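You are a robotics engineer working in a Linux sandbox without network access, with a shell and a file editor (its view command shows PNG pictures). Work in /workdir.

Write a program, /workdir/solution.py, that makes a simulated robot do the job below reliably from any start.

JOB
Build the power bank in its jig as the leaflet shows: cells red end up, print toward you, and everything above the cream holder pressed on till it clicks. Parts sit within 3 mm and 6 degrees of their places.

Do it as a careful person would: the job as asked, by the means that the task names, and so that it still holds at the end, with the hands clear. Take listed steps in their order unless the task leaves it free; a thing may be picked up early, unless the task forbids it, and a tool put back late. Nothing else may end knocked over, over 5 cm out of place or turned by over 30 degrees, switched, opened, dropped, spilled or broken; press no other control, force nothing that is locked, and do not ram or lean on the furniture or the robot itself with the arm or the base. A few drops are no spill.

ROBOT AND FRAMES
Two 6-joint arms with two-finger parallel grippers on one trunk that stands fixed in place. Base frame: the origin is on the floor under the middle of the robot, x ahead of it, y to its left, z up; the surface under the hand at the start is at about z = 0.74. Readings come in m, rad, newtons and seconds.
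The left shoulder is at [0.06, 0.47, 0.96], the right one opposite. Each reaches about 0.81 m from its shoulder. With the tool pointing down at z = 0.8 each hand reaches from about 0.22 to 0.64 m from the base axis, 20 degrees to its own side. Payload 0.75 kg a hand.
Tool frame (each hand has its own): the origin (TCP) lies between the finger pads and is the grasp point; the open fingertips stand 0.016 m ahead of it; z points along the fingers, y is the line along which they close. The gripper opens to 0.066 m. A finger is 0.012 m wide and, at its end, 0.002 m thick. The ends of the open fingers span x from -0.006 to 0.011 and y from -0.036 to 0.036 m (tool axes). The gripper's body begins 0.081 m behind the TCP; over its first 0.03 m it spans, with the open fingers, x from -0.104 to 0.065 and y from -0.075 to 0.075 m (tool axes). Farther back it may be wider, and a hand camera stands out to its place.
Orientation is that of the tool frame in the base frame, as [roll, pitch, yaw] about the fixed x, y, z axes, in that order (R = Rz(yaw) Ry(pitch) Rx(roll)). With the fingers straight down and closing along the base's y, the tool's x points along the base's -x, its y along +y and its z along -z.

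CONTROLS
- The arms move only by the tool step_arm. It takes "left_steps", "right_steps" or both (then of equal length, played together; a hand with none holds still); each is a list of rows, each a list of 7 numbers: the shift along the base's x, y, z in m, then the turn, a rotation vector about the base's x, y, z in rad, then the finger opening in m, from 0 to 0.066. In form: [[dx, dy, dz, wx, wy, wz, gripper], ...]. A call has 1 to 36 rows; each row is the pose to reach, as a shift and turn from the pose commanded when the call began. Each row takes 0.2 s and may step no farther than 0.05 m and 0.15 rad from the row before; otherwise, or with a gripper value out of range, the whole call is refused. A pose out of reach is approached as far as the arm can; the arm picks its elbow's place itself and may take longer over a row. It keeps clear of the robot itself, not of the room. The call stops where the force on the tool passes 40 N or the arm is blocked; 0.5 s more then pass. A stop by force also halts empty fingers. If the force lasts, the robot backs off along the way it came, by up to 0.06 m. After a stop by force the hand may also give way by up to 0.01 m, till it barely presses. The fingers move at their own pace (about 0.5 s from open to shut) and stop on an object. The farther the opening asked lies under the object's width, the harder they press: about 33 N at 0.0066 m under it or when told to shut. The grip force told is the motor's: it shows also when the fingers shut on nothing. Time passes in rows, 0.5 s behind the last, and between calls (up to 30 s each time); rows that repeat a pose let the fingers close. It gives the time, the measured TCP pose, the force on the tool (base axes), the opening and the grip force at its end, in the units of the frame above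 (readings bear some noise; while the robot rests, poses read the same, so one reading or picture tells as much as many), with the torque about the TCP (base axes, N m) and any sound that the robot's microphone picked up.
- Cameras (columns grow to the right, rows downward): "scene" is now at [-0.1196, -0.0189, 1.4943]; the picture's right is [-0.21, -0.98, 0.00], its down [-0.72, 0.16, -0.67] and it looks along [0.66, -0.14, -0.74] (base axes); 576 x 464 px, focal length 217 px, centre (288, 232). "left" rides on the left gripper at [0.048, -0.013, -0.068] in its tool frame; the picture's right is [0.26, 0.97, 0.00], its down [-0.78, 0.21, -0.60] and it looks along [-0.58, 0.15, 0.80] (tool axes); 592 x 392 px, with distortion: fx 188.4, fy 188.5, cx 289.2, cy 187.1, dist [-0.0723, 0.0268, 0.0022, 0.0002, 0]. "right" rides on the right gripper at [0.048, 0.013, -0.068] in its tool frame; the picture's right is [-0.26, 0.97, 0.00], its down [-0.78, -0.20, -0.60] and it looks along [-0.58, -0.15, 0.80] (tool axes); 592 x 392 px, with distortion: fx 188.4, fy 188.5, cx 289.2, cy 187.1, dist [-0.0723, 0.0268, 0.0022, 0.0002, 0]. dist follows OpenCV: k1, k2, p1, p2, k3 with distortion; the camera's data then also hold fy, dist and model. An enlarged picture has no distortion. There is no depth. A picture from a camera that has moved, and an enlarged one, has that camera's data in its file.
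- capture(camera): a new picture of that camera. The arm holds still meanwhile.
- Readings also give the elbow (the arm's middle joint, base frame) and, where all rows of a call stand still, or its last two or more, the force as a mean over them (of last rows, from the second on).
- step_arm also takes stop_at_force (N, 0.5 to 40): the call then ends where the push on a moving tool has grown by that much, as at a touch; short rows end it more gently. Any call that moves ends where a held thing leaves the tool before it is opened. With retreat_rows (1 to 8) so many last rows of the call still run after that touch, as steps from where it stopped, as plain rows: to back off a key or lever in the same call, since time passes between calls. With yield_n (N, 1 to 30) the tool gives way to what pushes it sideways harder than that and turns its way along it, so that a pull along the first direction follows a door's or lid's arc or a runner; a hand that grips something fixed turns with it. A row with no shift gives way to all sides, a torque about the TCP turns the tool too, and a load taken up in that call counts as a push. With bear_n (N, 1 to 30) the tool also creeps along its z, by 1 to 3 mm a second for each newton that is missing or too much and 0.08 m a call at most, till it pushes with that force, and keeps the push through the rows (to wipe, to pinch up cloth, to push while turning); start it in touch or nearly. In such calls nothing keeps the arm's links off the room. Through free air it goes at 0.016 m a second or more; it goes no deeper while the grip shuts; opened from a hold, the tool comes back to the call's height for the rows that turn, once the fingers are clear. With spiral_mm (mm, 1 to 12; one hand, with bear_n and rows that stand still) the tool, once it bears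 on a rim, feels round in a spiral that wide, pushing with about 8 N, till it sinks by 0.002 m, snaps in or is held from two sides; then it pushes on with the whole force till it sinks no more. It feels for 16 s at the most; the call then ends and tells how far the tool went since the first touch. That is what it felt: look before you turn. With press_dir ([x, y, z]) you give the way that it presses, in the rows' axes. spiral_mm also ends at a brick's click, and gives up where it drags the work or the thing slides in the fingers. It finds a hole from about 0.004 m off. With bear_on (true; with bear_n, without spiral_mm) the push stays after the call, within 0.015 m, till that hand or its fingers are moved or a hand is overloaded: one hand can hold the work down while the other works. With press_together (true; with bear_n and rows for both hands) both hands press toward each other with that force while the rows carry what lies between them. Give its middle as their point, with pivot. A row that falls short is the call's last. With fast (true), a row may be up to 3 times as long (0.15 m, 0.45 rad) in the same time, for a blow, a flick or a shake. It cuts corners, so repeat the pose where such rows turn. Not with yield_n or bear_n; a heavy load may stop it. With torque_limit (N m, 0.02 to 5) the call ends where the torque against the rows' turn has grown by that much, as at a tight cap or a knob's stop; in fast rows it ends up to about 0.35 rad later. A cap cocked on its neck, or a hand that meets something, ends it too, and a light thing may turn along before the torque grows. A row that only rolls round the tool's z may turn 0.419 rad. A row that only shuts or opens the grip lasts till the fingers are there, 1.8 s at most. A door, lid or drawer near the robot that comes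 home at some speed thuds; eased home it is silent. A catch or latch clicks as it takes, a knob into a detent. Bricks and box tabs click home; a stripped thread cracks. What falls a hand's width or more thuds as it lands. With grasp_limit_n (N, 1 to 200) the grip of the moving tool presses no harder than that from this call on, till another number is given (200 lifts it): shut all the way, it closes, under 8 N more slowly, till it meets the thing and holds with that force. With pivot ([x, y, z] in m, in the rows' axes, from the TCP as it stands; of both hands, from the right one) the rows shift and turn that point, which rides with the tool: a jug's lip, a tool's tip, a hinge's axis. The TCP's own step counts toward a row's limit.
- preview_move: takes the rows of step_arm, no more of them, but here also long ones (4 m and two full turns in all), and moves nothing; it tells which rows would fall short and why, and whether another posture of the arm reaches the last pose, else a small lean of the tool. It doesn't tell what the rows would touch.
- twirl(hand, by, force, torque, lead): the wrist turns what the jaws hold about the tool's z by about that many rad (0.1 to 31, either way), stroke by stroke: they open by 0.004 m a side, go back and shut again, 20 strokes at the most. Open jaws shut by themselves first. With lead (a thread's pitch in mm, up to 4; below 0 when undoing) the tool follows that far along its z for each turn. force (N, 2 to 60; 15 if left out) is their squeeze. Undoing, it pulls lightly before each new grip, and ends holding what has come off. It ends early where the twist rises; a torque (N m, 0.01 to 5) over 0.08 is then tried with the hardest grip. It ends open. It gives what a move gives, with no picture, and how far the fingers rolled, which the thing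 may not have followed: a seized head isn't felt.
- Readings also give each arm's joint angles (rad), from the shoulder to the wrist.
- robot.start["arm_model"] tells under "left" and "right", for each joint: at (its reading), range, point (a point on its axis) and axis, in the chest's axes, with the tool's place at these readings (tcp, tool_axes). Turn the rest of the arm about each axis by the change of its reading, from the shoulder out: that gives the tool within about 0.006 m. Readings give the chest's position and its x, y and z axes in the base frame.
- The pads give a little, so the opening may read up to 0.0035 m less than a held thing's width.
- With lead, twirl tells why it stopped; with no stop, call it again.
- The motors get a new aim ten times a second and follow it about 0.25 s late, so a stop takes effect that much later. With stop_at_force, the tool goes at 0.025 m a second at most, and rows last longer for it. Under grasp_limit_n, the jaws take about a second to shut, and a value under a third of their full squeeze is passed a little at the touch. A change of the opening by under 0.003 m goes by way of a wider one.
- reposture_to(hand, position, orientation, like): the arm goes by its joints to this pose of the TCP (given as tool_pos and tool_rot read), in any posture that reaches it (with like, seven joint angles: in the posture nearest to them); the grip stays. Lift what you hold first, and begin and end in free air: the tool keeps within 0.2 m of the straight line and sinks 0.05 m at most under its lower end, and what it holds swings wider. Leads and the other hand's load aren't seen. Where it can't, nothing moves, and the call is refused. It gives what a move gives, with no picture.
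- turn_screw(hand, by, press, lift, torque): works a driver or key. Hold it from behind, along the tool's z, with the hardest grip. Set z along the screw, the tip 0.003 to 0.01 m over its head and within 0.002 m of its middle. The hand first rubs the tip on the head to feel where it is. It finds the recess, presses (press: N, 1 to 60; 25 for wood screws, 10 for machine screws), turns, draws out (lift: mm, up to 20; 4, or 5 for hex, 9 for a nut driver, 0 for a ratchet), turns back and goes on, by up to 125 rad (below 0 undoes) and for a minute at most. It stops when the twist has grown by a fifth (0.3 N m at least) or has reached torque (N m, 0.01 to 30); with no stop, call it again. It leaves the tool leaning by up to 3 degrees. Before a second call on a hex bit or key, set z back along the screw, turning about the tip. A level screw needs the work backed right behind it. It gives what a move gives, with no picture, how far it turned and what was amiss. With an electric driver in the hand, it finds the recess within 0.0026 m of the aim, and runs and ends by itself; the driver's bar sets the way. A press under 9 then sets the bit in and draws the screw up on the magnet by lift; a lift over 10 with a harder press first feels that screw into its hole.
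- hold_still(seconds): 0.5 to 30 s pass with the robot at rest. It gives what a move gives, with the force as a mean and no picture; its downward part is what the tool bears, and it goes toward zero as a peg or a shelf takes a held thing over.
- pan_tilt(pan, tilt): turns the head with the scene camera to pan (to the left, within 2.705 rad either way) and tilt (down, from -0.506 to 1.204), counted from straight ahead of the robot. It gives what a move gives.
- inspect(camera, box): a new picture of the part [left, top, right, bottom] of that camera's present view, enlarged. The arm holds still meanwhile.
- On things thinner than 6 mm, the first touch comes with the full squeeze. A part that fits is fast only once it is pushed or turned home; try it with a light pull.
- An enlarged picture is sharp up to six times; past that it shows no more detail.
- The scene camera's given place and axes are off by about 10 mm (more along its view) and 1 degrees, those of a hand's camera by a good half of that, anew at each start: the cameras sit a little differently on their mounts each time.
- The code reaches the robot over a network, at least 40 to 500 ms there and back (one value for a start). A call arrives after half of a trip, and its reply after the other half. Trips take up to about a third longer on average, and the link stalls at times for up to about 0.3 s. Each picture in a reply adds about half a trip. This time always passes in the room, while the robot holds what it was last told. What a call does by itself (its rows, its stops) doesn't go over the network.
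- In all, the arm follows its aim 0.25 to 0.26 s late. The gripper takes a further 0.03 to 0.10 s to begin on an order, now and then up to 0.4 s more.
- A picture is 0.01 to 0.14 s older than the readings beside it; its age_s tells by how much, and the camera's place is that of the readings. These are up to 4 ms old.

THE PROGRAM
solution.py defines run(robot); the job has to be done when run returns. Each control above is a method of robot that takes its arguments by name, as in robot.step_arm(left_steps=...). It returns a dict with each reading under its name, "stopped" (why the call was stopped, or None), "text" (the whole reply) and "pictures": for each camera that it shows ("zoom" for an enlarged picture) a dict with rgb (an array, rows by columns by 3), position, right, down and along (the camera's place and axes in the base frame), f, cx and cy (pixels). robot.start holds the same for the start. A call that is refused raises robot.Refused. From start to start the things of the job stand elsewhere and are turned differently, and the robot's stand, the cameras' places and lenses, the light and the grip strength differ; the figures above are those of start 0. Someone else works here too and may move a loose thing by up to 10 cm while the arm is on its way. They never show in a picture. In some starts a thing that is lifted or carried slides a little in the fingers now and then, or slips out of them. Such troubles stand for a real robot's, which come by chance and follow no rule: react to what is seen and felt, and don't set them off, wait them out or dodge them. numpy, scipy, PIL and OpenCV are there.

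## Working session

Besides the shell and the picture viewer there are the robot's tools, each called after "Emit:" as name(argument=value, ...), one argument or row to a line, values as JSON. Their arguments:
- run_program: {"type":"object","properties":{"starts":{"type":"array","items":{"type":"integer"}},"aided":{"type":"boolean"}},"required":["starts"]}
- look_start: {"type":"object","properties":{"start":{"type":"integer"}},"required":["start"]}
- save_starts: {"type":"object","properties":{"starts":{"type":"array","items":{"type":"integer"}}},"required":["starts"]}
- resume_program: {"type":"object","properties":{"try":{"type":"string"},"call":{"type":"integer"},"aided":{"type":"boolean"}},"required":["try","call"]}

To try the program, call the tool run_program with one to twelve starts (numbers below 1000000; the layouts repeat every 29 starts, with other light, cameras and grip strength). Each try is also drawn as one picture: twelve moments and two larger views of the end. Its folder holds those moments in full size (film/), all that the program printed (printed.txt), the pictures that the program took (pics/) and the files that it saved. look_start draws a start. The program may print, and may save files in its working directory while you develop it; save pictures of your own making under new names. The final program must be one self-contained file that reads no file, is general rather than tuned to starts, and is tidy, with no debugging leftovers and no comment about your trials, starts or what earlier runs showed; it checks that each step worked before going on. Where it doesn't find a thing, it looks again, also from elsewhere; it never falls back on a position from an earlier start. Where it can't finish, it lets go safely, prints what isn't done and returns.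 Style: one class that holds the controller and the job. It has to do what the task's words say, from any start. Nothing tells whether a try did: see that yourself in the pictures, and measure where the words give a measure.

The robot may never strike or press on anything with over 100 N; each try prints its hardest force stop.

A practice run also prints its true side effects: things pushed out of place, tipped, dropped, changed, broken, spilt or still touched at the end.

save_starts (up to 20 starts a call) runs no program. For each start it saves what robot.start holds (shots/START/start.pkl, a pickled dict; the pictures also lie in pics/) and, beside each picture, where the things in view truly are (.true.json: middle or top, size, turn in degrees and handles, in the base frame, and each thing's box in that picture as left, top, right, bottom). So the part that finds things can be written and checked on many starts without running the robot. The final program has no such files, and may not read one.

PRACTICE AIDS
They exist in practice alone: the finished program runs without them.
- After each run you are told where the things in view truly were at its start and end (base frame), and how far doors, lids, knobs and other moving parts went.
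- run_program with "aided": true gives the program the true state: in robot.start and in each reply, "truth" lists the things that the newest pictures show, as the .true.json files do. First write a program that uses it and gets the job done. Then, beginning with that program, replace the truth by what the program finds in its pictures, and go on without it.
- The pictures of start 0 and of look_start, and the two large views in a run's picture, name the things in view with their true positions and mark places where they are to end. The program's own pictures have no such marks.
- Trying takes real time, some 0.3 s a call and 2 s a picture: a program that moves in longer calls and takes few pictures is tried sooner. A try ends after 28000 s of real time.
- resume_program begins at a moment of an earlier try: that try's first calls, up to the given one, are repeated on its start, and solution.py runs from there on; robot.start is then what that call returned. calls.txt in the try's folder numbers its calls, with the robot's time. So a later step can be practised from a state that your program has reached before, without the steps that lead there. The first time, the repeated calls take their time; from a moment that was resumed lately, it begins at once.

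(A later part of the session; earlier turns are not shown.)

```bash
cd /workdir/src; cat f_job.py
```

```text
# ---------------------------------------------------------------- the controller

LEARNING = np.array([0.5, 0.6, 0.35, 0.15, 0.15, 0.15])
PARKED = np.array([-0.15, -0.45, 1.75, 0, 1.6, 0])


class Snag(Exception):
    """A step did not work out."""


class PowerBankBuilder:
    def __init__(self, robot):
        self.robot = robot
        self.random = np.random.default_rng(0)
        self.arms = [self.new_arm("right", 1), self.new_arm("left", -1)]
        self.lenses = robot.start["pictures"]
        self.room = pose(turn(Z * np.pi / 2), (-0.065, -0.6225, -0.748))
        self.head = EYE
        self.things = []
        self.clicks = 0
        self.note(robot.start)

    # ------------------------------------------------------------ talking to the robot

    @staticmethod
    def new_arm(name, side):
        mirror = np.diag([1, side, 1, 1]) @ MOUNT @ np.diag([side, 1, 1, 1])
        return Record(name=name, signs=np.array([side, 1, 1, side, 1, side]), shoulder=np.array([0.06, -0.47 * side, 0.96]),
                      mount=mirror, eye=mirror, base=EYE, bias=np.zeros(6), sightings=[], trim=np.zeros((2, 6)), ways=np.zeros(6),
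                      width=WIDEST, held=None)

    def note(self, reply):
        """Takes in a reply's readings."""
        self.clicks += "click" in reply.get("text", "")
        for arm in self.arms:
            if arm.name + "_tool_pos" in reply:
                rot = Rotation.from_euler("xyz", reply[arm.name + "_tool_rot"]).as_matrix()
                arm.counted = np.array(reply[arm.name + "_joint angles"])[READ] * arm.signs
                arm.joints = joints_for(pose(rot, reply[arm.name + "_tool_pos"] - arm.shoulder), arm.counted, 0.08 * MM, 0.002)
                arm.opening = reply[arm.name + "_gripper_width"]
                if arm.held:
                    arm.held.pose = self.tool(arm) @ inverse(arm.grasp)
        return reply

    def call(self, control, **arguments):
        return self.note(getattr(self.robot, control)(**arguments))

    def other(self, arm):
        return self.arms[arm is self.arms[0]]

    def tool(self, arm, joints=None):
        """The tool's true pose in the station's frame."""
        return arm.base @ chain((arm.joints if joints is None else joints) + arm.bias)[0]

    def postures(self, arm, tools):
        return joint_solutions(inverse(arm.base) @ tools) - arm.bias

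    def posture_near(self, arm, tools, joints):
        """Of the two postures for each tool pose, the one nearer to these joints."""
        both = self.postures(arm, tools)
        first = np.abs(both[..., 0, :] - joints).sum(-1) < np.abs(both[..., 1, :] - joints).sum(-1)
        return np.where(first[..., None], both[..., 0, :], both[..., 1, :])

    # ------------------------------------------------------------ moving

    def lead(self, arm, joints, ways):
        """How far the joints' aims must lead them so that they move these ways (-1 to 1)."""
        torques = weight_torques(joints)
        trim = np.where(ways > 0, arm.trim[1], arm.trim[0])
        return ways * (DRAG + LOADED_DRAG * np.abs(torques)) - SAG * torques + np.abs(ways) * trim

    def play(self, arm, aims, width=None, **options):
        """Plays joint aims as rows of step_arm."""
        arm.width = arm.width if width is None else float(np.clip(width, 0, WIDEST))
        start = chain(arm.aim)[0]
        rows = np.c_[offset(start, chain(np.array(aims))[0]), np.full(len(aims), arm.width)]
        reply = self.call("step_arm", **{arm.name + "_steps": rows.tolist()}, **options)
        arm.aim = arm.joints if "commanded pose is now" in (reply["stopped"] or "") else aims[-1]
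        return reply

    def grip(self, arm, width, **options):
        return self.play(arm, [arm.aim], width, **options)

    def swing(self, arm, joints, splits=2):
        """Goes to a posture through free air, in shorter swings if the robot refuses a long one."""
        ways = np.sign(joints - arm.joints)
        aim = np.clip(joints + self.lead(arm, joints, 0.7 * ways), LOWEST + 0.005, HIGHEST - 0.005)
        tool = chain(aim)[0]
        try:
            self.call("reposture_to", hand=arm.name, position=(tool[:3, 3] + arm.shoulder).tolist(),
                      orientation=Rotation.from_matrix(tool[:3, :3]).as_euler("xyz").tolist(), like=np.insert(aim * arm.signs, 2, 0).tolist())
            arm.aim, arm.ways = aim, ways
            arm.trim *= 0.5
        except self.robot.Refused:
            if splits:
                for stop in ((arm.joints + joints) / 2, joints):
                    self.swing(arm, stop, splits - 1)
            else:
                rows = int(np.abs(joints - arm.joints).sum() / 0.06) + 2
                self.follow(arm, np.linspace(arm.joints, joints, min(rows, 35))[1:], learn=False)

    def follow(self, arm, path, width=None, learn=True):
        """Leads the joints along a path, taking up each joint's slack where it turns back."""
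        start = last = arm.joints
        lag, aims, driven = arm.aim - arm.joints, [], np.zeros(6, bool)
        for joints in path:
            moving = np.abs(joints - last) > 0.0005
            arm.ways = np.where(moving, np.sign(joints - last), arm.ways)
            driven |= moving
            lag = np.where(driven, self.lead(arm, joints, arm.ways), lag)
            if not aims:
                aims.append(start + lag)
            aims.append(joints + lag)
            last = np.where(moving, joints, last)
        reply = self.play(arm, aims, width)
        if learn:
            missing = LEARNING * np.clip(arm.aim - arm.joints - self.lead(arm, arm.joints, arm.ways), -0.008, 0.008)
            telling = np.maximum(np.abs(arm.joints - start), np.abs(last - start)) > 0.003
            arm.trim[(arm.ways > 0).astype(int), np.arange(6)] += np.where(driven & telling, missing, 0)
        return reply

    def straight(self, arm, start, goal, pace):
        """The joint path from a posture straight to a tool pose, in steps of pace metres at most."""
        begin = self.tool(arm, start)
        step = offset(begin, goal)
        rows = int(np.clip(np.ceil(max(np.linalg.norm(step[:3]), 0.2 * np.linalg.norm(step[3:])) / pace), 1, 34))
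        return self.posture_near(arm, nudged(begin, np.outer(np.arange(1, rows + 1) / rows, step)), start)

    def glide(self, arm, goal, pace=8 * MM, width=None, learn=True):
        path = self.straight(arm, arm.joints, goal, pace)
        if leeway(path).min() < 0:
            raise Snag("the way leads out of reach")
        return self.follow(arm, path, width, learn)

    def settle(self, arm, goal, tolerance, point=PAD, tries=4):
        """Corrects the arm until a point of the tool is where the goal has it, within a tolerance along x, y and z."""
        scale = np.r_[np.broadcast_to(tolerance, 3), [0.025] * 3]
        for attempt in range(tries + 1):
            tool = self.tool(arm)
            miss = np.r_[carry(goal, point) - carry(tool, point), offset(tool, goal)[3:]] / scale
            if np.linalg.norm(miss) < 1 or attempt == tries:
                return np.linalg.norm(miss)
            rows = np.kron(np.eye(2), arm.base[:3, :3]) @ jacobian(arm.joints + arm.bias, point) / scale[:, None]
            self.follow(arm, [arm.joints + np.linalg.solve(rows.T @ rows + np.eye(6) / 0.025 ** 2, rows.T @ miss)])

    def arm_solids(self, arm):
        """The hand, the forearm and what the hand holds, as (shape, pose) pairs."""
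        _, axes, points = chain(arm.joints + arm.bias)
        forearm = arm.base @ pose(np.column_stack([np.cross(axes[2], axes[3]), axes[2], axes[3]]), points[2])
        return self.hand_solids(arm) + [(FOREARM_SHAPE, forearm)] + ([(arm.held.part.shape, arm.held.pose)] if arm.held else [])

    def put(self, thing, m):
        """Takes a thing to be at this pose, also within the hand that holds it."""
        thing.pose = m
        for arm in self.arms:
            if arm.held is thing:
                arm.grasp = inverse(m) @ self.tool(arm)

    def lying(self, but=None):
        """The things that no hand holds, as (shape, pose) pairs."""
        return [(thing.part.shape, thing.pose) for thing in self.things if thing is not but and all(thing is not arm.held for arm in self.arms)]

    def obstacles(self, but=None, arm=None):
        """All that is in a hand's way; with an arm, the other arm too."""
        return placed((ROOM, EYE), (PLATFORM, self.room), (STATION, EYE), (BASE, EYE), *self.lying(but), *(self.arm_solids(self.other(arm)) if arm else []))

    def arm_gaps(self, arm, joints, solids):
        """How far the arm and its load stay from the solids in these postures."""
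        tools, _, points = chain(joints + arm.bias)
        tools, points = arm.base @ tools, carry(arm.base, points)
        forearm = points[:, 2:3] + np.linspace(0, 1, 8)[:, None] * (points[:, 3:4] - points[:, 2:3])
        gaps = np.minimum(hand_gaps(tools, arm.opening, solids), distances(forearm, solids, 0.07).min(1) - 0.045)
        if arm.held:
            gaps = np.minimum(gaps, distances(carry(tools @ inverse(arm.grasp), arm.held.part.points), solids).min(1))
        return gaps

    def way_to(self, arm, goal, solids):
        """Postures by way of which the arm gets to the goal without touching anything."""
        start = arm.joints
        ends = self.arm_gaps(arm, np.array([start, goal]), solids)
        tips = self.tool(arm, np.array([start, goal]))[:, :3, 3]

        def free(a, b, margin):
            path = np.linspace(a, b, int(np.abs(b - a).max() / 0.04) + 3)
            away = np.linalg.norm(self.tool(arm, path)[:, None, :3, 3] - tips, axis=2)
            return (self.arm_gaps(arm, path, solids) > np.minimum((ends - MM + 0.12 * away).min(1), margin)).all()

        def raised(joints, by):
            return np.clip(joints + by * np.array([0, -1, 0.25, 0, 0, 0]), LOWEST + 0.05, HIGHEST - 0.05)

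        for margin in (16 * MM, 8 * MM):
            routes = [[], [raised((start + goal) / 2, 0.2)], [raised((start + goal) / 2, 0.45)]]
            routes += [[raised(start, by), raised(goal, by)] for by in (0.12, 0.25, 0.5, 0.8)]
            routes += [[raised(end, self.random.uniform(0.05, 0.7)) + self.random.normal(0, 0.12, 6) * [1, 0, 1, 1, 1, 0] for end in (start, goal)] for _ in range(25)]
            for route in routes:
                stops = np.clip([start] + route + [goal], LOWEST, HIGHEST)
                if all(free(a, b, margin) for a, b in zip(stops, stops[1:])):
                    return stops
        raise Snag("there is no free way for the %s arm" % arm.name)

    def travel(self, arm, goal):
        """Takes the arm to a posture, in swings that stay near straight lines."""
        stops = self.way_to(arm, goal, self.obstacles(arm=arm))
        for a, b in zip(stops, stops[1:]):
            for pieces in range(1, 6):
                tips = self.tool(arm, np.linspace(a, b, 8 * pieces + 1))[:, :3, 3]
                bows = np.array([tips[8 * i:8 * i + 9] - np.linspace(tips[8 * i], tips[8 * i + 8], 9) for i in range(pieces)])
                if np.linalg.norm(bows, axis=2).max() < 0.13 and bows[..., 2].min() > -0.03:
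                    break
            for joints in np.linspace(a, b, pieces + 1)[1:]:
                self.swing(arm, joints)

    def park(self, arm):
        if np.abs(arm.joints - PARKED).max() > 0.1:
            self.travel(arm, PARKED)

    # ------------------------------------------------------------ looking

    def hand_solids(self, arm):
        return [(body, self.tool(arm)) for body in (fingers_shape(arm.opening), PALM_SHAPE)]

    def look(self, arm, points=None):
        """A picture from a hand's camera (the scene camera, without an arm), enlarged to frame the points."""
        name = arm.name if arm else "scene"
        lens = self.lenses[name]
        size = np.array(lens["rgb"].shape[1::-1])
        low, high = np.zeros(2), size
        if points is not None:
            local = carry(inverse(self.tool(arm) @ arm.eye if arm else self.head), points.reshape(-1, 3))
            flat = np.clip(local[:, :2] / np.maximum(local[:, 2:], 0.01), -1.6, 1.6)
            k1, k2 = lens.get("dist", (0, 0))[:2]
            square = np.square(flat).sum(1, keepdims=True)
            pixels = np.clip(lens["f"] * flat * (1 + k1 * square + k2 * square ** 2) + [lens["cx"], lens["cy"]], 0, size)
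            span = size * np.clip((np.ptp(pixels, axis=0) / size).max(), 1 / 6, 1)
            low = np.clip((pixels.min(0) + pixels.max(0) - span) / 2, 0, size - span)
            high = low + span
        pic = picture(self.call("inspect", camera=name, box=np.r_[low, high].round().astype(int).tolist())["pictures"]["zoom"])
        if arm:
            arm.joints = joints_for(shifted(pic.pose @ inverse(arm.mount), -arm.shoulder), arm.counted, 0.08 * MM, 0.001)
        pic.pose = self.tool(arm) @ arm.eye if arm else self.head
        pic.hands = [body for each in self.arms for body in self.arm_solids(each)[:1 if each is arm else 3]]
        pic.blockers = placed(*pic.hands).planes
        return pic

    def look_at(self, arm, thing, also=np.zeros((0, 3))):
        """A picture of a thing and of some more points, with all that may hide the thing."""
        middle = carry(thing.pose, thing.part.middle)
        pic = self.look(arm, np.vstack([middle + (carry(thing.pose, thing.part.points) - middle) * 1.15, middle + 0.02 * np.r_[np.eye(3), -np.eye(3)], also]))
        pic.blockers = np.vstack([placed(*pic.hands, *self.lying(thing), (BASE, EYE)).planes, placed((STATION, EYE)).planes[1:]])
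        return pic

    def vantages(self, arm, target, distance, zeniths=(0, 50 * DEG), n=1500):
        """Postures from which the hand's camera sees a point above the fingertips."""
        zenith, azimuth, roll = self.random.uniform([zeniths[0], -np.pi, -np.pi], [zeniths[1], np.pi, np.pi], (n, 3)).T
        rot = turn(np.outer(azimuth, Z)) @ turn(np.outer(np.pi + zenith, Y)) @ turn(np.outer(roll, Z))
        cameras = pose(rot @ turn(-0.38 * X), target - distance * rot[:, :, 2])
        joints = self.postures(arm, cameras @ inverse(arm.eye)).reshape(-1, 6)
        return joints[leeway(joints) > 0.4]

    # ------------------------------------------------------------ calibration

    def find_station(self):
        """Finds the station with the scene camera, and so where the robot stands."""
        told = picture(self.lenses["scene"]).pose
        for cover in (spread([0.05, 0.03, 0.01], [0.02, 0.02, 0.03]), spread(0.005, 0.01)):
            self.head = self.room @ told
            self.stand()
            pic = self.look(None, STATION.corners[0] * 1.1)
            found = locate(STATION, EYE, pic, cover, 20000)
            self.head = inverse(found.pose) @ self.head
            step = offset(found.pose, EYE)
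            self.room = pose(turn(step[5] * Z), step[:3] * [1, 1, 0]) @ self.room
        self.stand()
        return found

    def stand(self):
        for arm in self.arms:
            arm.base = self.room @ pose(at=arm.shoulder)

    def find_fingers(self, arm):
        """Finds how the hand's camera sits, from the fingers in its pictures."""
        found = Record(pose=EYE, cover=about(spread(6 * MM, 0.008), EYE, arm.mount[:3, 3]))
        for width in (0.03, WIDEST):
            self.grip(arm, width)
            pic = self.look(arm, carry(self.tool(arm), np.array([(0, y, z) for y in (-0.04, 0.04) for z in (-0.025, 0.03)])))
            pic.pose, pic.blockers = arm.mount, pic.blockers[:0]
            found = locate(fingers_shape(arm.opening), found.pose, pic, found.cover + spread(0.2 * MM, 0.001), 4000)
        arm.eye = inverse(found.pose) @ arm.mount
        arm.fingers = inverse(arm.eye), np.linalg.inv(np.linalg.cholesky(found.cover + spread(0.2 * MM, 0.002)))
        return found

    def sight_station(self, arm):
        """Takes the station in the hand camera's view as one more measurement of the arm."""
        pic = self.look(arm)
        doubt = 0.15 if len(arm.sightings) > 3 else 1
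        found = locate(STATION, EYE, pic, about(spread(0.015 * doubt, 0.04 * doubt), EYE, pic.pose[:3, 3]), 5000)
        if found.match > 0.45 and found.seen > 80:
            cover = found.cover + about(spread(0.3 * MM, 0.0015), EYE, pic.pose[:3, 3])
            arm.sightings.append((arm.joints, inverse(pic.pose) @ found.pose, np.linalg.inv(np.linalg.cholesky(cover))))
            self.adjust(arm)
        return found

    def adjust(self, arm):
        """Fits the joints' zeros, the camera's mount and the shoulder's place to all sightings."""
        joints, stations, weights = map(np.array, zip(*arm.sightings))
        eye, base = inverse(arm.fingers[0]), self.room @ pose(at=arm.shoulder)
        usual = np.array([0.01] * 3 + [0.04] * 3 + [0.015, 0.015, 0.004, 0.004, 0.004, 0.02])

        def misfit(p):
            arm.bias, arm.base, arm.eye = p[:6], nudged(base, p[6:12]), nudged(EYE, p[12:]) @ eye
            misses = weights @ offset(EYE, self.tool(arm, joints) @ arm.eye @ stations)[..., None]
            return np.r_[misses.ravel(), p[:12] / usual, arm.fingers[1] @ p[12:]]

        return misfit(least_squares(misfit, np.zeros(18), loss="soft_l1", f_scale=2, x_scale=0.01, diff_step=None, max_nfev=30).x)

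    def calibrate(self, arm):
        side = arm.signs[0]
        for x, y in ((150, -150), (0, 0), (50, -100), (-50, -150), (0, 0), (150, -100), (-70, -100), (0, -50)):
            target = np.array([x if side > 0 else -x - 180, y, 0]) * MM
            joints = self.vantages(arm, target, 0.3)
            tools = self.tool(arm, joints)
            joints = joints[(carry(tools, SKIN[::4, :3])[..., 2].min(1) > 0.14) & (hand_gaps(tools, WIDEST, placed((ROOM, EYE))) > 0.015)]
            novelty = np.min([np.linalg.norm(np.sin((joints - before[0]) / 2), axis=1) for before in arm.sightings or [(PARKED,)]], axis=0)
            self.swing(arm, joints[np.argmax(novelty - 0.08 * np.abs(joints - arm.joints).sum(1))])
            self.sight_station(arm)
        self.swing(arm, PARKED)

    def prepare(self):
        self.stand()
        for arm in self.arms:
            self.swing(arm, PARKED)
        print(round(self.find_station().match, 2), self.room[:3, 3])
        for arm in self.arms:
            found = self.find_fingers(arm)
            self.calibrate(arm)
            arm.home = arm.base
            print(arm.name, round(found.match, 2), len(arm.sightings), round(self.adjust(arm).std(), 2))
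```

```bash
cd /workdir/src; cat g_plan.py i_survey.py
```

```text
    # ------------------------------------------------------------ planning grasps
    # A part gets from grasp to grasp by being set down on the table or by being handed over.
    # Costs stand for risk; they are infinite for what can't be done.

    def reach_costs(self, arm, *tools):
        """The cost of passing through these tool poses, for both wrist postures."""
        joints = self.postures(arm, np.array(tools))
        room = np.where(np.abs(np.diff(joints, axis=0)).max((0, -1)) < 0.9, leeway(joints).min(0), 0)
        return np.where(room > 0.1, (0.3 / np.maximum(room, 0.1)) ** 2, np.inf)

    def pick_costs(self, arm, tools, widths, room, solids):
        """The cost of coming to these tool poses and of lifting from them, and the opening to come with."""
        back = tools @ pose(at=-RUN_IN * Z)
        costs = self.reach_costs(arm, back, tools, shifted(tools, LIFT * Z)).min(-1)
        ok = np.flatnonzero(np.isfinite(costs) & (carry(tools, PALM_SHAPE.corners.reshape(-1, 3))[..., 2].min(1) > TABLE))
        run_in = np.minimum(*[hand_gaps(tools[ok] @ pose(at=-by * Z), widths[ok] + 2 * SPARES[1], solids) for by in (0.015, RUN_IN)])
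        ok, run_in = ok[run_in > -MM], run_in[run_in > -MM]
        openings = np.minimum(widths[ok] + 2 * SPARES[:, None], WIDEST)
        risks = np.array([gap_cost(np.minimum(hand_gaps(tools[ok], opening, solids), run_in)) + gap_cost(own[ok]) for opening, own in zip(openings, room)])
        total, best = np.full(len(tools), np.inf), widths.copy()
        total[ok], best[ok] = costs[ok] + risks.min(0), openings[risks.argmin(0), np.arange(len(ok))]
        return total, best

    def pick_table(self, arm, part, poses, solids):
        """pick_costs for the part at each of these poses, each of its like turns and each grasp."""
        tools = (poses[:, None] @ part.turns)[:, :, None] @ part.grasps
        repeats = len(poses) * len(part.turns)
        costs, openings = self.pick_costs(arm, tools.reshape(-1, 4, 4), np.tile(part.widths, repeats), np.tile(part.room, repeats), solids)
        return costs.reshape(tools.shape[:3]), openings.reshape(tools.shape[:3])

    @staticmethod
    def slope(arm, part):
        """The turn that makes the far corner of the part's foot its lowest."""
        return np.cross(Z, np.r_[part.slopes * np.sign(-arm.base[:2, 3]), 0])

    def seat_costs(self, arm, part, seat, grasps, widths, solids):
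        """The poses in which the part may enter its seat (turned alike, leaning), and their cost with each grasp."""
        goals = (seat @ LEANS[:, None] @ part.turns).reshape(-1, 4, 4)
        tools = (goals[:, None] @ grasps).reshape(-1, 4, 4)
        sloping = (nudged(goals, np.r_[(part.entry + HOVER / 2) * Z, self.slope(arm, part)])[:, None] @ grasps).reshape(-1, 4, 4)
        costs = 3 * self.reach_costs(arm, shifted(tools, part.release / 2 * Z), sloping, shifted(sloping, -HOVER * Z)).min(-1)
        ok = np.flatnonzero(np.isfinite(costs))
        openings, high = np.tile(widths, len(goals))[ok] + 2 * SPARES[0], shifted(tools[ok], part.release * Z)
        costs[ok] += gap_cost(np.minimum(*[hand_gaps(high @ pose(at=-by * Z), openings, solids) for by in (0, 0.012)]))
        costs[ok] += 0.15 * gap_cost(np.maximum(hand_gaps(tools[ok], openings, solids), 0)) + 1.5 * (1 - tools[ok, 2, 0])
        return goals, costs.reshape(len(goals), -1) + 40 * np.abs(goals[:, 1:2, 2])

    @staticmethod
    def pass_costs(part, grasps, widths, taken):
        """The cost of handing the part from these grasps to the part's grasp number taken, for each like turn."""
        tools = (inverse(part.turns @ part.grasps[taken])[:, None] @ grasps).reshape(-1, 4, 4)
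        ok = np.flatnonzero(tools[:, 2, 2] < 0.35)
        taker = placed((fingers_shape(part.widths[taken] + 2 * SPARES[1]), EYE), (fingers_shape(part.widths[taken]), EYE), (PALM_SHAPE, EYE), (WRIST_SHAPE, EYE))
        costs = np.full(len(tools), np.inf)
        costs[ok] = 3 + 2 * gap_cost(np.minimum(*[hand_gaps(tools[ok], np.tile(widths, len(part.turns))[ok] + by, taker) for by in (0, 2 * SPARES[0])]) - MM)
        costs[ok] += 1 + tools[ok, 2, 2]
        return costs.reshape(len(part.turns), -1)

    def free_spot(self, part, solids, height=0.0):
        """A place over the table, between the arms, as far as may be from all things."""
        spots = np.array([(x, y, TABLE + 0.035) for x in np.arange(-0.12, 0.121, 0.02) for y in np.arange(-0.35, -0.245, 0.02)])
        spots[:, 0] += (self.arms[0].base[0, 3] + self.arms[1].base[0, 3]) / 2
        things = np.array([carry(m, body.corners.mean((0, 1))) for body, m in self.lying()] + [Z]).reshape(-1, 3)
        sizes = np.array([np.ptp(body.corners.reshape(-1, 3), axis=0).max() / 2 for body, _ in self.lying()] + [0])
        clear = (np.linalg.norm(spots[:, None, :2] - things[:, :2], axis=2) - sizes).min(1) - part.size.max() / 2
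        reach = np.max([np.linalg.norm(spots[:, :2] - arm.base[:2, 3], axis=1) for arm in self.arms], 0)
        return spots[np.argmax(np.minimum(clear, 0.04) + 0.3 * np.minimum(clear, 0.14) - 0.5 * np.maximum(reach, 0.53) - 0.1 * np.abs(spots[:, 1] + 0.3))] * [1, 1, 0]

    def resting_places(self, part, spot):
        """The part's safe poses on the table at a spot."""
        places = (ROUND[:, None] @ np.array(part.rests).reshape(-1, 4, 4))[:1 if len(part.turns) > 2 else None].reshape(-1, 4, 4)
        at = spot - carry(places, part.middle)
        at[:, 2] = TABLE - carry(places, part.points)[..., 2].min(1, initial=1)
        return shifted(places, at)

    def chart(self, thing, seat):
        """For each hand and grasp, what it still costs to get the thing to the seat."""
        part, solids = thing.part, self.obstacles(thing)
        places = self.resting_places(part, self.free_spot(part, solids))
        rest = np.array([self.pick_table(arm, part, places, solids)[0].min(1) for arm in self.arms])
        values = np.array([self.seat_costs(arm, part, seat, part.grasps, part.widths, solids)[1].min(0) for arm in self.arms]) + part.costs
        for _ in range(3):
            from_rest = 3 + (rest + values[:, None]).min((0, 2))
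            better = (rest + from_rest[:, None]).min(1, initial=np.inf)
            for giver in (0, 1):
                for taken in self.best_grasps(values[1 - giver]):
                    if taken not in part.passes:
                        part.passes[taken] = self.pass_costs(part, part.grasps, part.widths, taken).min(0)
                    better[giver] = np.minimum(better[giver], part.passes[taken] + values[1 - giver, taken])
            values = np.minimum(values, better + part.costs)
        return Record(seat=seat, solids=solids, values=values, places=places, from_rest=3 + (rest + values[:, None]).min((0, 2)))

    @staticmethod
    def best_grasps(values, most=25):
        order = np.argsort(values)[:most]
        return order[np.isfinite(values[order])]

    def best_pick(self, thing, chart, arms=None):
        """The cheapest way to take up a thing that lies somewhere."""
        part, options = thing.part, []
        for index, arm in enumerate(self.arms):
            if arms is None or arm in arms:
                costs, openings = (table[0] for table in self.pick_table(arm, part, thing.pose[None], self.obstacles(thing)))
                costs = costs + chart.values[index] + self.random.uniform(0, thing.mishaps, costs.shape)
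                like, i = np.unravel_index(costs.argmin(), costs.shape)
                options.append(Record(cost=costs[like, i], arm=arm, grasp=part.turns[like] @ part.grasps[i], width=part.widths[i], opening=openings[like, i]))
        return min(options, key=lambda option: option.cost)

    def best_move(self, arm, chart):
        """What best to do next with the thing that the arm holds: seat it, set it down or hand it over."""
        part, grasp, width = arm.held.part, arm.grasp[None], np.array([arm.grip_width])
        goals, costs = self.seat_costs(arm, part, chart.seat, grasp, width, chart.solids)
        options = [Record(cost=costs.min(), action="seat", goal=goals[costs.argmin()])]
        goals = (chart.places[:, None] @ part.turns).reshape(-1, 4, 4)
        if len(goals):
            costs = self.pick_costs(arm, shifted(goals @ grasp, MM * Z), width.repeat(len(goals)), np.tile(SPARES[:, None], len(goals)), chart.solids)[0]
            costs += chart.from_rest.repeat(len(part.turns))
            options.append(Record(cost=costs.min(), action="rest", goal=goals[costs.argmin()]))
        values = chart.values[int(arm is self.arms[0])]
        for taken in self.best_grasps(values, 40):
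            costs = self.pass_costs(part, grasp, width, taken)[:, 0] + values[taken] + self.random.uniform(0, arm.held.mishaps)
            options.append(Record(cost=costs.min(), action="pass", grasp=part.turns[costs.argmin()] @ part.grasps[taken], width=part.widths[taken]))
        return min(options, key=lambda option: option.cost)
    # ------------------------------------------------------------ finding the parts

    def balance(self, name, pic):
        """Learns a camera's colour cast from the mat in a picture."""
        points = np.insert(np.mgrid[-0.39:0.39:0.01, -0.2:0.1:0.01].reshape(2, -1).T, 2, 0, axis=1)
        pixels = project(pic, points)[0]
        seen = in_view(pic, pixels)
        seen[seen] = ~hidden(points[seen], pic.pose[:3, 3], np.vstack([pic.blockers, placed((STATION, EYE)).planes[1:]]))
        if seen.any():
            self.mat_colours[name] = np.vstack([self.mat_colours.get(name, np.zeros((0, 3))), lookup(pic.smooth, pixels[seen])])

    def explain(self, pic, but=()):
        """Tells a picture what is known to be in it, but for some things."""
        known = [(thing.part.shape, thing.pose) for thing in self.things if not any(thing is each for each in but)] + [(BASE, EYE)]
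        pic.gain = np.float32(MAT_COLOUR / np.median(self.mat_colours.get(pic.name, [MAT_COLOUR]), axis=0))
        pic.blockers = np.vstack([placed(*pic.hands, *known).planes, placed((STATION, EYE)).planes[1:]])
        pic.expected[:] = 0
        expect(pic, shape(STATION.solids[:1]), EYE)
        pic.expected |= np.uint16(2) * (cv2.erode(pic.expected, np.ones((13, 13))) == 0)
        for body, m in known + [(shape(STATION.solids[1:]), EYE)]:
            expect(pic, body, m)
        for body, m in pic.hands + [(shape(ROOM.solids[1:]), EYE), (PLATFORM, self.room)]:
            expect(pic, body, m, True)
        return pic

    def recognise(self, pics, wanted):
        """Finds the wanted parts in some pictures and adds them to the things."""
        wanted, grids = list(wanted), []
        for pic in pics:
            self.explain(pic)
            pixels = np.moveaxis(np.mgrid[1:pic.size[1] - 1:2, 1:pic.size[0] - 1:2][::-1], 0, -1).astype(float)
            spots = ray_to_level(pic, pixels, 0.01)
            near = (np.abs(spots[..., 0]) < 0.7) & (spots[..., 1] > -0.45) & (spots[..., 1] < 0.15)
            grids.append(Record(pic=pic, pixels=pixels, spots=spots, near=near, like=likeness(pic.smooth[1:-1:2, 1:-1:2] * pic.gain)))
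        for colour in ("slate", "cream", "teal", "red", "green", "black", "orange", "white"):
            tried = []
            while len(tried) < 6 and (kinds := {part.name: part for part in wanted if part.colour == colour}.values()):
                size, seeds = min(part.size.max() for part in kinds), []
                for grid in grids:
                    sharp = grid.pic.f / np.median(project(grid.pic, grid.spots[::20, ::20])[1])
                    blur = cv2.GaussianBlur(np.maximum(evidence(grid.pic, grid.pixels, grid.like)[..., COLOURS.index(colour)], 0) * grid.near, (0, 0), 0.1 * size * sharp, borderType=cv2.BORDER_CONSTANT)
                    for spot in tried:
                        blur[np.linalg.norm(grid.spots - spot, axis=2) < 0.5 * size] = 0
                    at = np.unravel_index(blur.argmax(), blur.shape)
                    seeds.append((blur[at], grid.pic, grid.pixels[at], grid.spots[at]))
                strength, first, pixel, spot = max(seeds, key=lambda seed: seed[0])
                if strength < 0.06:
                    break
                views = [first] + [pic for pic in pics if pic is not first and in_view(pic, project(pic, spot)[0], -20)][:2]
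                found = max((identify(part, views, pixel) for part in kinds), key=lambda each: each.score)
                print("   ", colour, "%.2f" % strength, (spot * 1e3).round(), "%.2f" % found.score, found.part.name if found.score else "")
                if found.score < 0.85:
                    tried.append(spot)
                    continue
                del wanted[[part is found.part for part in wanted].index(True)]
                self.things.append(Record(part=found.part, pose=found.pose, cover=found.cover, score=found.score, mishaps=0, seated=False))
                for pic in pics:
                    expect(pic, found.part.shape, found.pose)
                    pic.blockers = np.vstack([pic.blockers, placed((found.part.shape, found.pose)).planes])
        return wanted
```

```bash
cd /workdir/src; cat h_handle.py; cd ../dev; cat go.sh rec.py hand0.py x4.py x7.py
```

```text
    # ------------------------------------------------------------ handling parts

    def come_to(self, arm, *tools):
        """Travels to the first of some tool poses, in the posture that serves best for all of them."""
        joints = self.postures(arm, tools[0])
        costs = self.reach_costs(arm, *tools) + 0.1 * np.nan_to_num(np.abs(joints - arm.joints).sum(1))
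        if not np.isfinite(costs.min()):
            raise Snag("out of the %s arm's reach" % arm.name)
        self.travel(arm, joints[costs.argmin()])

    def come_over(self, arm, *tools):
        """Like come_to, but the last stretch between other things leads straight down."""
        raised = shifted(tools[0], np.outer(np.arange(0, 0.07, 0.005), Z))
        joints = self.postures(arm, raised)[:, self.reach_costs(arm, *tools).argmin()]
        gaps = np.where(leeway(joints) > 0.1, self.arm_gaps(arm, np.nan_to_num(joints), self.obstacles()), -1)
        best = np.minimum(gaps, 0.011).argmax()
        self.come_to(arm, raised[best], *tools)
        if best:
            self.glide(arm, tools[0], 6 * MM)

    def relax(self, arm):
        """Takes the strain off the joints' friction, so that the arm does not creep."""
        arm.ways = np.zeros(6)
        self.play(arm, [arm.joints + self.lead(arm, arm.joints, arm.ways)])

    def find_in_hand(self, arm):
        """Measures how the held thing sits between the fingers."""
        thing, tool = arm.held, self.tool(arm)
        cover = about(turned(spread([1.5 * MM, 0.4 * MM, 1.5 * MM], [0.05, 0.06, 0.03]), tool[:3, :3]), thing.pose, carry(tool, PAD))
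        found = locate(thing.part.shape, thing.pose, self.look_at(arm, thing), cover)
        self.trace("in hand", found, thing.pose, tool)
        if found.match > 0.4:
            self.put(thing, found.pose)
        return found

    def grasp(self, arm, thing, grasp, width, opening, doubt):
        """Comes up to a thing, takes aim by the hand's camera and closes the fingers on it."""
        body, back = thing.part.shape, pose(at=-RUN_IN * Z)
        self.grip(arm, opening)
        self.come_to(arm, thing.pose @ grasp @ back, thing.pose @ grasp, shifted(thing.pose @ grasp, LIFT * Z))
        anchor, cover = thing.pose, about(doubt, thing.pose, carry(thing.pose, thing.part.middle))
        found = locate(body, anchor, self.look_at(arm, thing), cover, 3000)
        self.trace("far", found, anchor)
        if found.match < 0.5:
            raise Snag("the %s is not where it was" % thing.part.name)
        self.put(thing, found.pose)
        near = pose(at=-0.016 * Z)
        self.glide(arm, thing.pose @ grasp @ near)
        found = locate(body, thing.pose, self.look_at(arm, thing), found.cover + spread(0.3 * MM, 0.005))
        self.trace("near", found, thing.pose)
        self.put(thing, found.pose)
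        self.settle(arm, thing.pose @ grasp @ near, 1.8 * MM, tries=2)
        self.glide(arm, thing.pose @ grasp, 4 * MM)
        self.settle(arm, thing.pose @ grasp, 1.4 * MM)
        self.trace("at", None, thing.pose @ grasp, self.tool(arm))
        self.grip(arm, 0)
        print("   opening %.1f for %.1f" % (arm.opening / MM, width / MM))
        if not width - max(4.5 * MM, 0.1 * width) < arm.opening < width + 2.5 * MM:
            self.let_go(arm, opening)
            raise Snag("the fingers missed the %s" % thing.part.name)
        tool = self.tool(arm)
        centred = shifted(thing.pose, tool[:3, 1] * (tool[:3, 1] @ (tool[:3, 3] - (thing.pose @ grasp)[:3, 3])))
        arm.held, arm.grasp, arm.grip_width = thing, inverse(centred) @ tool, width

    def let_go(self, arm, opening, away=RUN_IN):
        """Opens the fingers and draws them back."""
        self.grip(arm, opening)
        arm.held = None
        self.glide(arm, self.tool(arm) @ pose(at=-away * Z))

    def pick_up(self, thing, pick):
        self.grasp(pick.arm, thing, pick.grasp, pick.width, pick.opening, thing.doubt)
        self.glide(pick.arm, shifted(self.tool(pick.arm), LIFT * Z))
        self.find_in_hand(pick.arm)

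    def set_down(self, arm, goal):
        thing, tool = arm.held, goal @ arm.grasp
        self.come_to(arm, shifted(tool, 0.025 * Z), tool)
        self.glide(arm, shifted(tool, 5 * MM * Z))
        self.settle(arm, shifted(tool, 5 * MM * Z), 2.5 * MM, tries=2)
        self.glide(arm, shifted(tool, -3 * MM * Z), 2 * MM, learn=False)
        self.trace("down", None, goal, thing.pose)
        at = shifted(goal, (thing.pose[:3, 3] - goal[:3, 3]) * [1, 1, 0])
        self.let_go(arm, arm.grip_width + 2 * SPARES[2])
        thing.pose, thing.doubt = at, spread([2 * MM, 2 * MM, 1.5 * MM], [0.02, 0.02, 0.05])

    def meeting(self, giver, grasp):
        """A pose of the held thing, low over the table, at which both hands can hold it."""
        thing, taker = giver.held, self.other(giver)
        solids = self.obstacles()
        poses = pose(Rotation.random(4000, rng=self.random).as_matrix())
        poses = shifted(poses, self.free_spot(thing.part, solids) + self.random.uniform([-0.02, -0.03, 0.05], [0.02, 0.03, 0.16], (4000, 3)) - carry(poses, thing.part.middle))
        costs = 12 * carry(poses, thing.part.middle)[:, 2]
        for arm, g in ((giver, giver.grasp), (taker, grasp)):
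            tools = poses @ g
            joints = np.nan_to_num(self.postures(arm, tools))
            costs += (self.reach_costs(arm, tools, tools @ pose(at=-RUN_IN * Z)) + 0.08 * np.abs(joints - arm.joints).sum(-1)).min(-1)
            costs += 2 * np.maximum(tools[:, 2, 2], 0) + np.maximum(tools[:, 0, 2] * arm.signs[0], -0.3)
        best = poses[self.best_grasps(costs, 150)]
        gaps = np.min([hand_gaps(best @ g @ pose(at=-by * Z), WIDEST, solids) for g in (giver.grasp, grasp) for by in (0, RUN_IN)]
                      + [distances(carry(best, thing.part.points), solids).min(1)], 0)
        if not (gaps > 0.015).any():
            raise Snag("the hands find no place to meet")
        return best[np.argmax(gaps > 0.015)]

    def hand_over(self, giver, grasp, width):
        thing, taker = giver.held, self.other(giver)
        tool = self.meeting(giver, grasp) @ giver.grasp
        self.come_to(giver, tool, tool @ pose(at=-RUN_IN * Z))
        self.relax(giver)
        self.find_in_hand(giver)
        self.grasp(taker, thing, grasp, width, min(width + 2 * SPARES[1], WIDEST), spread(2.5 * MM, 0.03))
        giver.held = None
        self.let_go(giver, giver.grip_width + 2 * SPARES[1], 0.06)
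        self.find_in_hand(taker)
        self.park(giver)

    def fetch(self, thing, seat):
        """Gets a thing into a hand in such a way that it can be seated; tells the hand and the pose to aim for."""
        chart = self.chart(thing, seat)
        for _ in range(8):
            arm = next((arm for arm in self.arms if arm.held), None)
            if arm is None:
                pick = self.best_pick(thing, chart)
                print("  pick", pick.arm.name, round(pick.cost, 1), carry(pick.grasp, PAD) * 1e3, pick.width)
                if not np.isfinite(pick.cost):
                    raise Snag("there is no way to take the %s" % thing.part.name)
                self.park(self.other(pick.arm))
                self.pick_up(thing, pick)
                continue
            move = self.best_move(arm, chart)
            print("  move", arm.name, move.action, round(move.cost, 1))
            if not np.isfinite(move.cost):
                raise Snag("there is no way on with the %s" % thing.part.name)
            if move.action == "seat":
                return arm, move.goal
            if move.action == "rest":
                self.set_down(arm, move.goal)
            else:
                self.hand_over(arm, move.grasp, move.width)
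        raise Snag("the %s does not get into a fit grasp" % thing.part.name)

    # ------------------------------------------------------------ seating parts

    def stack(self, but=None):
        return joined((BASE, EYE), *[(thing.part.shape, thing.pose) for thing in self.things if thing.seated and thing is not but])

    def watch(self, arm, target):
        """Sets a free hand's camera to look at a place on the jig from the side."""
        solids = self.obstacles(arm=arm)
        joints = np.vstack([self.vantages(arm, target, distance, (55 * DEG, 75 * DEG)) for distance in (0.17, 0.21, 0.26)])
        eyes = (self.tool(arm, joints) @ arm.eye)[:, :3, 3]
        upright = (self.tool(arm, joints) @ arm.eye)[:, 2, 1]
        costs = 20 * np.linalg.norm(eyes - target, axis=1) + 0.15 * np.abs(joints - arm.joints).sum(1) + upright + 2 * unit(eyes - target)[:, 0] * -arm.signs[0]
        joints = joints[np.argsort(costs)[:80]]
        free = self.arm_gaps(arm, joints, solids) > 0.014
        if free.any():
            self.travel(arm, joints[free.argmax()])
            self.relax(arm)

    def register(self, arm, thing, seat):
        """A picture of a thing at its seat, by which the arm's frame is also set right against the stack."""
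        frame = np.vstack([carry(seat, thing.part.points), seat[:3, 3] + 0.035 * np.array([X, -X, Y, -Y])])
        pic = self.look_at(arm, thing, frame)
        hiders, pic.blockers = pic.blockers, placed(*pic.hands, (thing.part.shape, thing.pose)).planes
        cover = about(spread(1.2 * MM, 0.005), EYE, seat[:3, 3])
        found = locate(self.stack(thing), EYE, pic, cover)
        self.trace("stack " + arm.name, found, EYE, None, seat[:3, 3])
        if found.match > 0.4:
            arm.base, pic.pose, cover = inverse(found.pose) @ arm.base, inverse(found.pose) @ pic.pose, found.cover
            if arm.held:
                thing.pose = inverse(found.pose) @ thing.pose
        pic.blockers, pic.cover = hiders, cover + about(spread(0.1 * MM, 0.001), EYE, seat[:3, 3])
        return pic

    def measure(self, arms, thing, seat, cover):
        """Measures a thing against the stack with the hands' cameras; tells how well the best picture matches."""
        best = 0
        for arm in arms:
            pic = self.register(arm, thing, seat)
            found = locate(thing.part.shape, thing.pose, pic, cover)
            self.trace("  thing", found, thing.pose)
            best = max(best, found.match)
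            if found.match > 0.45:
                self.put(thing, found.pose)
                cover = found.cover
        return best

    def insert(self, arm, goal, seat):
        """Leads the held thing into its seat: it lands short of it, far corner first, and slides outward till it drops in."""
        thing, part = arm.held, arm.held.part
        outward = unit((seat[:3, 3] - arm.base[:3, 3]) * [1, 1, 0])
        axes = np.array([outward, np.cross(Z, outward)])

        def tool_at(height, aside=(0, 0), sloping=1.0):
            return nudged(goal, np.r_[aside @ axes + height * Z, sloping * self.slope(arm, part)]) @ arm.grasp

        def foot():
            step = thing.pose[:3, 3] - goal[:3, 3]
            return axes @ step, step[2]

        self.come_over(arm, tool_at(part.entry + HOVER), tool_at(part.release / 2, sloping=0))
        spots = np.mgrid[-4:4.1:0.5, -3:3.1:0.25].reshape(2, -1).T * MM
        chances = 1 / (1 + np.square(spots / MM).sum(1)) ** 2
        for attempt in range(12):
            if attempt in (0, 1, 3, 6, 9):
                arms = [arm] + [self.other(arm)] * (attempt > 1)
                if attempt == 3:
                    self.watch(arms[1], seat[:3, 3] + (part.entry + 0.01) * Z)
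                self.measure(arms, thing, seat, about(spread(0.8 * MM, 0.015), thing.pose, carry(self.tool(arm), PAD)))
            aside = spots[chances.argmax()]
            ready = tool_at(part.entry + 5 * MM, aside - [SHORT, 0])
            self.glide(arm, ready, 4 * MM)
            miss = self.settle(arm, ready, [0.8 * MM, 0.8 * MM, 3 * MM], inverse(arm.grasp)[:3, 3], 3)
            before = foot()
            strokes = [(5, -1, 1), (2.5, -1, 1), (0, -1, 1), (-2, -1, 1), (-3.5, -0.8, 1), (-5, -0.6, 1), (-6, -0.3, 0.9), (-7, 0, 0.6), (-8, 0, 0.3)]
            tools = [tool_at(part.entry + down * MM, [aside[0] + along * SHORT, before[0][1]], sloping) for down, along, sloping in strokes[1:]]
            reply = self.follow(arm, self.posture_near(arm, np.array(tools), arm.joints), learn=False)
            at, height = foot()
            print("   peck", attempt, (aside * 1e3).round(1), round(miss, 1), (np.r_[before] * 1e3).round(1), (np.r_[at, height] * 1e3).round(1), (offset(goal, thing.pose)[3:] * 1e3).round(), reply[arm.name + "_force"], reply.get("sound", ""))
            if height < part.entry - 2.5 * MM:
                break
            swept = np.linspace(before[0], at, 7)[:, None]
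            chances *= 1 - 0.7 * np.exp(-np.square((spots - swept) / (0.8 * MM)).sum(2).min(0))
            self.glide(arm, tool_at(part.entry + 9 * MM, at), 5 * MM, learn=False)
        else:
            raise Snag("the %s does not enter its seat" % part.name)
        heights = np.linspace(-1.5 * MM, part.release, 12)
        clear = hand_gaps(np.array([tool_at(max(h, 0), sloping=0) for h in heights]), arm.grip_width + 2 * SPARES[0], self.obstacles()) > 0.5 * MM
        reply = self.glide(arm, tool_at(heights[np.argmax(clear) if clear.any() else -1], at, 0), 2 * MM, learn=False)
        print("   sunk", (np.r_[foot()] * 1e3).round(1), (offset(goal, thing.pose)[3:] * 1e3).round(), reply[arm.name + "_force"], reply.get("sound", ""))
        if clear[0] and part not in (CELL, HOLDER):
            self.push(arm, inverse(arm.grasp)[:3, 3], (6, 12, 18, 24))
        self.let_go(arm, arm.grip_width + 2 * SPARES[0], 0.03)

    def push(self, arm, point, forces):
        """Bears down, with a point of the tool, on what it touches."""
        touching, before = arm.aim, carry(self.tool(arm), point)
        give = jacobian(arm.joints, point)[:3].T @ (-Z) / STIFFNESS
        last, clicks = 0, self.clicks
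        for f in forces:
            reply = self.play(arm, [touching + give * g for g in (*np.linspace(last, f, 4)[1:], f)])
            last = f
            print("    F", f, ((carry(self.tool(arm), point) - before) * 1e3).round(1), reply[arm.name + "_force"])
            if reply["stopped"] or self.clicks > clicks:
                break
        self.play(arm, np.linspace(arm.aim, touching, 4)[1:])

    def inspect_seat(self, arms, thing, seat):
        """How far a thing that was let go lies off its seat."""
        like = seat @ thing.part.turns
        seat = like[np.linalg.norm(offset(like, thing.pose)[:, 3:], axis=1).argmin()]
        thing.pose = shifted(seat, np.clip(thing.pose[2, 3] - seat[2, 3], 0, 0.004) / 2 * Z)
        self.measure(arms, thing, seat, spread([0.7 * MM, 0.7 * MM, 3 * MM], 0.03))
        print("   seated", (offset(seat, thing.pose) * 1e3).round(1))

    def press(self, arm, point, force):
        """Presses down on a point with the shut fingertips."""
        tilt, way, roll = np.mgrid[25:66:8, -40:41:10, 0:360:90].reshape(3, -1) * DEG
        way += np.arctan2(*(point - arm.base[:3, 3])[1::-1])
        rot = turn(np.outer(way, Z)) @ turn(np.outer(np.pi - tilt, Y)) @ turn(np.outer(roll, Z))
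        tips = TIP_EDGES[(rot[:, 2] @ TIP_EDGES.T).argmin(1)]
        tools = pose(rot, point - (rot @ tips[..., None])[..., 0])
        costs = self.reach_costs(arm, shifted(tools, 0.015 * Z), shifted(tools, -4 * MM * Z)).min(-1) + 2 * tilt + 0.3 * (1 - np.cos(roll))
        costs += gap_cost(hand_gaps(shifted(tools, 4 * MM * Z), 0, self.obstacles()))
        tool, tip = tools[costs.argmin()], tips[costs.argmin()]
        self.grip(arm, 0)
        self.come_to(arm, shifted(tool, 0.015 * Z), tool)
        self.glide(arm, shifted(tool, 5 * MM * Z), 4 * MM)
        self.settle(arm, shifted(tool, 5 * MM * Z), [MM, MM, 2.5 * MM], tip)
        self.glide(arm, shifted(tool, -4 * MM * Z), 3 * MM, learn=False)
        print("   press tilt %.0f roll %.0f touch" % (tilt[costs.argmin()] / DEG, roll[costs.argmin()] / DEG), ((carry(self.tool(arm), tip) - point) * 1e3).round(1))
        self.push(arm, tip, force)
        self.glide(arm, shifted(self.tool(arm), 0.02 * Z), learn=False)

    def trace(self, tag, found, before, frame=None, at=None):
        after = frame if found is None else found.pose
        step = offset(before, after)
        if at is not None:
            step[:3] = carry(after, at) - at
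        if found is None:
            step[:3] = carry(after, PAD) - carry(before, PAD)
        elif frame is not None:
            step = (step.reshape(2, 3) @ frame[:3, :3]).ravel()
        print("   %d %s" % (self.robot.n, tag), "" if found is None else "%.2f/%d" % (found.match, found.seen), (step[:3] * 1e3).round(1), (step[3:] * 1e3).round(),
              "" if found is None else "sd %s %s" % ((np.sqrt(np.diag(found.cover))[:3] * 1e3).round(1), (np.sqrt(np.diag(found.cover))[3:] * 1e3).round()))
#!/bin/bash
# go.sh exp.py 'python lines'
cd /workdir/src; echo "$2" > /tmp/params.py; python3 build.py ../dev/rec.py ../dev/hand0.py ../dev/$1 /tmp/params.py; cd ..; python3 -c "import solution"; date
# ---- development recorder (never part of the final file)
import pickle, time, traceback, os, copy
np.set_printoptions(linewidth=220, suppress=True, precision=3)
KIND = {p.name: p for p in PARTS}
class Recorder:
    def __init__(s, robot):
        s.r = robot; s.start = robot.start; s.Refused = robot.Refused; s.log = []; s.n = 0; s.npic = 0; s.job = None; s.t0 = time.time(); s.views = []
    def __getattr__(s, name):
        def f(**kw):
            try: r = getattr(s.r, name)(**kw)
            except s.Refused as e:
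                s.log.append(dict(call=name, kw=kw, n=s.n, refused=str(e))); print('REFUSED', name, str(e)[:40 if name == 'reposture_to' else 200]); raise
            s.n += 1
            e = {k: v for k, v in r.items() if k != 'pictures'}; e.update(call=name, kw=kw, n=s.n); s.log.append(e); s.last = r
            for k in r:
                if 'sound' in k or 'heard' in k: print('  SOUND', s.n, k, r[k])
            if r.get('stopped'): print('  STOPPED', s.n, r['stopped'])
            return r
        return f
def save_view(job, pic, arm):
    n = job.robot.n
    cv2.imwrite('v%04d.png' % n, pic.rgb[..., ::-1])
    job.robot.views.append(dict(n=n, f=pic.f, centre=pic.centre, pose=pic.pose.copy(), blockers=pic.blockers, arm=arm.name if arm else None,
        tools={a.name: job.tool(a) for a in job.arms}, openings={a.name: a.opening for a in job.arms}))
    pic.n = n
def checkpoint(job, name=None):
    state = {k: v for k, v in job.__dict__.items() if k != 'robot'}
    for t in job.things: t.part = t.part.name
    pickle.dump(state, open('state_%04d.pkl' % job.robot.n, 'wb'))
    for t in job.things: t.part = KIND[t.part]
    if name != 'quiet': print('checkpoint', job.robot.n, name or '', 'real %.0f s' % (time.time() - job.robot.t0))
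def restore(job, path):
    job.__dict__.update(pickle.load(open(path, 'rb'))); job.robot.n = int(path[-8:-4])
    for t in job.things: t.part = KIND[t.part]
    job.note(job.robot.start)
class Dev(PowerBankBuilder):
    def look(self, arm, points=None):
        pic = super().look(arm, points); save_view(self, pic, arm); checkpoint(self, 'quiet'); return pic
def develop(robot, f, cls=None):
    R = Recorder(robot); job = (cls or Dev)(R)
    try: f(job)
    except Exception as e: print('EXC', repr(e)[:300], ' <- '.join('%s:%d' % (fr.name, fr.lineno) for fr in traceback.extract_tb(e.__traceback__)[::-1][:8]))
    finally: pickle.dump((R.log, R.views), open('log.pkl', 'wb')); print('calls', R.n, 'pics', len(R.views), 'real %.0f s' % (time.time() - R.t0), 'cpu %.0f' % time.process_time())
def tl(az, tilt, roll=0):
    """tool rotation: z tilted from straight down toward azimuth az (station frame); roll 0 = camera on the inner side"""
    return turn(Z * az * DEG) @ turn(Y * (180 - tilt) * DEG) @ turn(Z * roll * DEG)
def at_pad(rot, p): return pose(rot, np.array(p) * MM - rot @ PAD)
def goto(job, arm, T):
    S = job.postures(arm, T); S = S[leeway(S) > 0.02]
    if not len(S): raise Snag('no ik %s' % T[:3, 3])
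    job.swing(arm, S[np.abs(S - arm.joints).sum(1).argmin()])
def miss(job, arm, T): return ((carry(job.tool(arm), PAD) - carry(T, PAD)) * 1e3).round(2), (offset(T, job.tool(arm))[3:] * 1e3).round(0)
def new_thing(part, m): return Record(part=part, pose=m, mishaps=0, seated=False)
def rough0(job):
    def at(part, x, y, z, yaw, rest=UPRIGHT):
        m = pose(turn(Z * np.pi / 2), (-0.065, -0.6225, -0.748)) @ pose(turn(Z * yaw * DEG), (x, y, z)) @ rest
        return new_thing(part, m @ pose(at=-part.middle))
    T = [at(CELL, *c, 0) for c in ((.448,.295,.7805),(.448,.243,.7805),(.448,.191,.7805),(.374,.163,.7725),(.546,.315,.7805),(.513,.243,.7805),(.513,.191,.7805),(.513,.139,.7805))]
    T += [at(HOLDER,.653,.305,.762,123), at(RAIL,.599,.088,.7605,-146), at(RAIL,.41,.046,.754,97,ON_FRONT), at(BOARD,.5,.022,.7605,-90), at(DISPLAY,.501,-.138,.756,88),
          at(SHELL,.594,-.244,.792,44), at(LID,.376,-.318,.755,83), at(BUTTON,.453,-.2,.755,0), at(PLUG,.575,-.335,.758,0), at(PLUG,.535,.07,.758,0), at(PLUG,.33,-.17,.7445,0,ON_FRONT)]
    return T
PLAN = [(3, 0), (7, 1), (2, 2), (6, 3), (0, 4), (1, 5), (4, 6), (5, 7), (8, 0), (9, 0), (10, 1), (11, 0), (12, 0), (13, 0), (14, 0), (15, 0), (16, 0), (17, 1), (18, 2)]
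PRESS = dict(rail=[(-26, 0, 21), (26, 0, 21)], board=[(3, 0, 23)], display=[(0, 0, 15.5)], shell=[(0, -36.7, 88)], lid=[(0, -10, 8)], button=[(0, 0, 14)], plug=[(0, 0, 20)])
def exp(job):
    restore(job, FROM)
    if not job.things:
        for arm in job.arms: arm.home = arm.base
        job.things = rough0(job)
        for t in job.things: t.doubt = spread([3 * MM, 3 * MM, 1.5 * MM], [.03, .03, .08])
    for i, k in PLAN[UPTO]:
        thing = job.things[i]; seat = thing.part.seats[k]
        if thing.seated: continue
        print(thing.part.name, k); clicks = job.clicks
        arm, goal = job.fetch(thing, seat); checkpoint(job, 'fetched')
        job.insert(arm, goal, seat); job.inspect_seat((arm,), thing, seat); thing.seated = True
        if job.clicks == clicks and thing.part.name in PRESS:
            for p in PRESS[thing.part.name]: job.press(arm, carry(thing.pose, np.array(p) * MM), (6, 12, 18, 24, 30))
            job.inspect_seat((arm,), thing, seat)
        for arm in job.arms: arm.base = arm.home
        checkpoint(job)
def run(robot): develop(robot, exp)
def exp(job):
    job.prepare()
    mid = (job.arms[0].base[0, 3] + job.arms[1].base[0, 3]) / 2
    def area(x, y, w, d): return np.array([(x + a * w, y + b * d, z) for a in (-1, 1) for b in (-1, 1) for z in (TABLE, 0.03)])
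    for x in (-0.34, 0, 0.34): job.look(None, area(mid + x, -0.12, 0.2, 0.25))
    for arm in job.arms:
        s = arm.signs[0]
        for x, y in ((0.37, -0.23), (0.37, -0.02), (0.125, -0.02), (0.125, -0.23)):
            target = np.array([mid + s * x, y, 0])
            joints = job.vantages(arm, target, 0.33, (0, 25 * DEG))
            tools = job.tool(arm, joints)
            joints = joints[(carry(tools, SKIN[::4, :3])[..., 2].min(1) > 0.14) & (job.arm_gaps(arm, joints, job.obstacles(arm=arm)) > 0.015)]
            if not len(joints): print('no vantage', arm.name, x, y); continue
            eyes = job.tool(arm, joints) @ arm.eye
            job.swing(arm, joints[np.argmin(0.2 * np.abs(joints - arm.joints).sum(1) - np.abs(eyes[:, 0, 0]) - 3 * unit(eyes[:, :3, 3] - target)[:, 2])])
            job.look(arm, area(target[0], y, 0.14, 0.12))
        job.swing(arm, PARKED)
def run(robot): develop(robot, exp)
```

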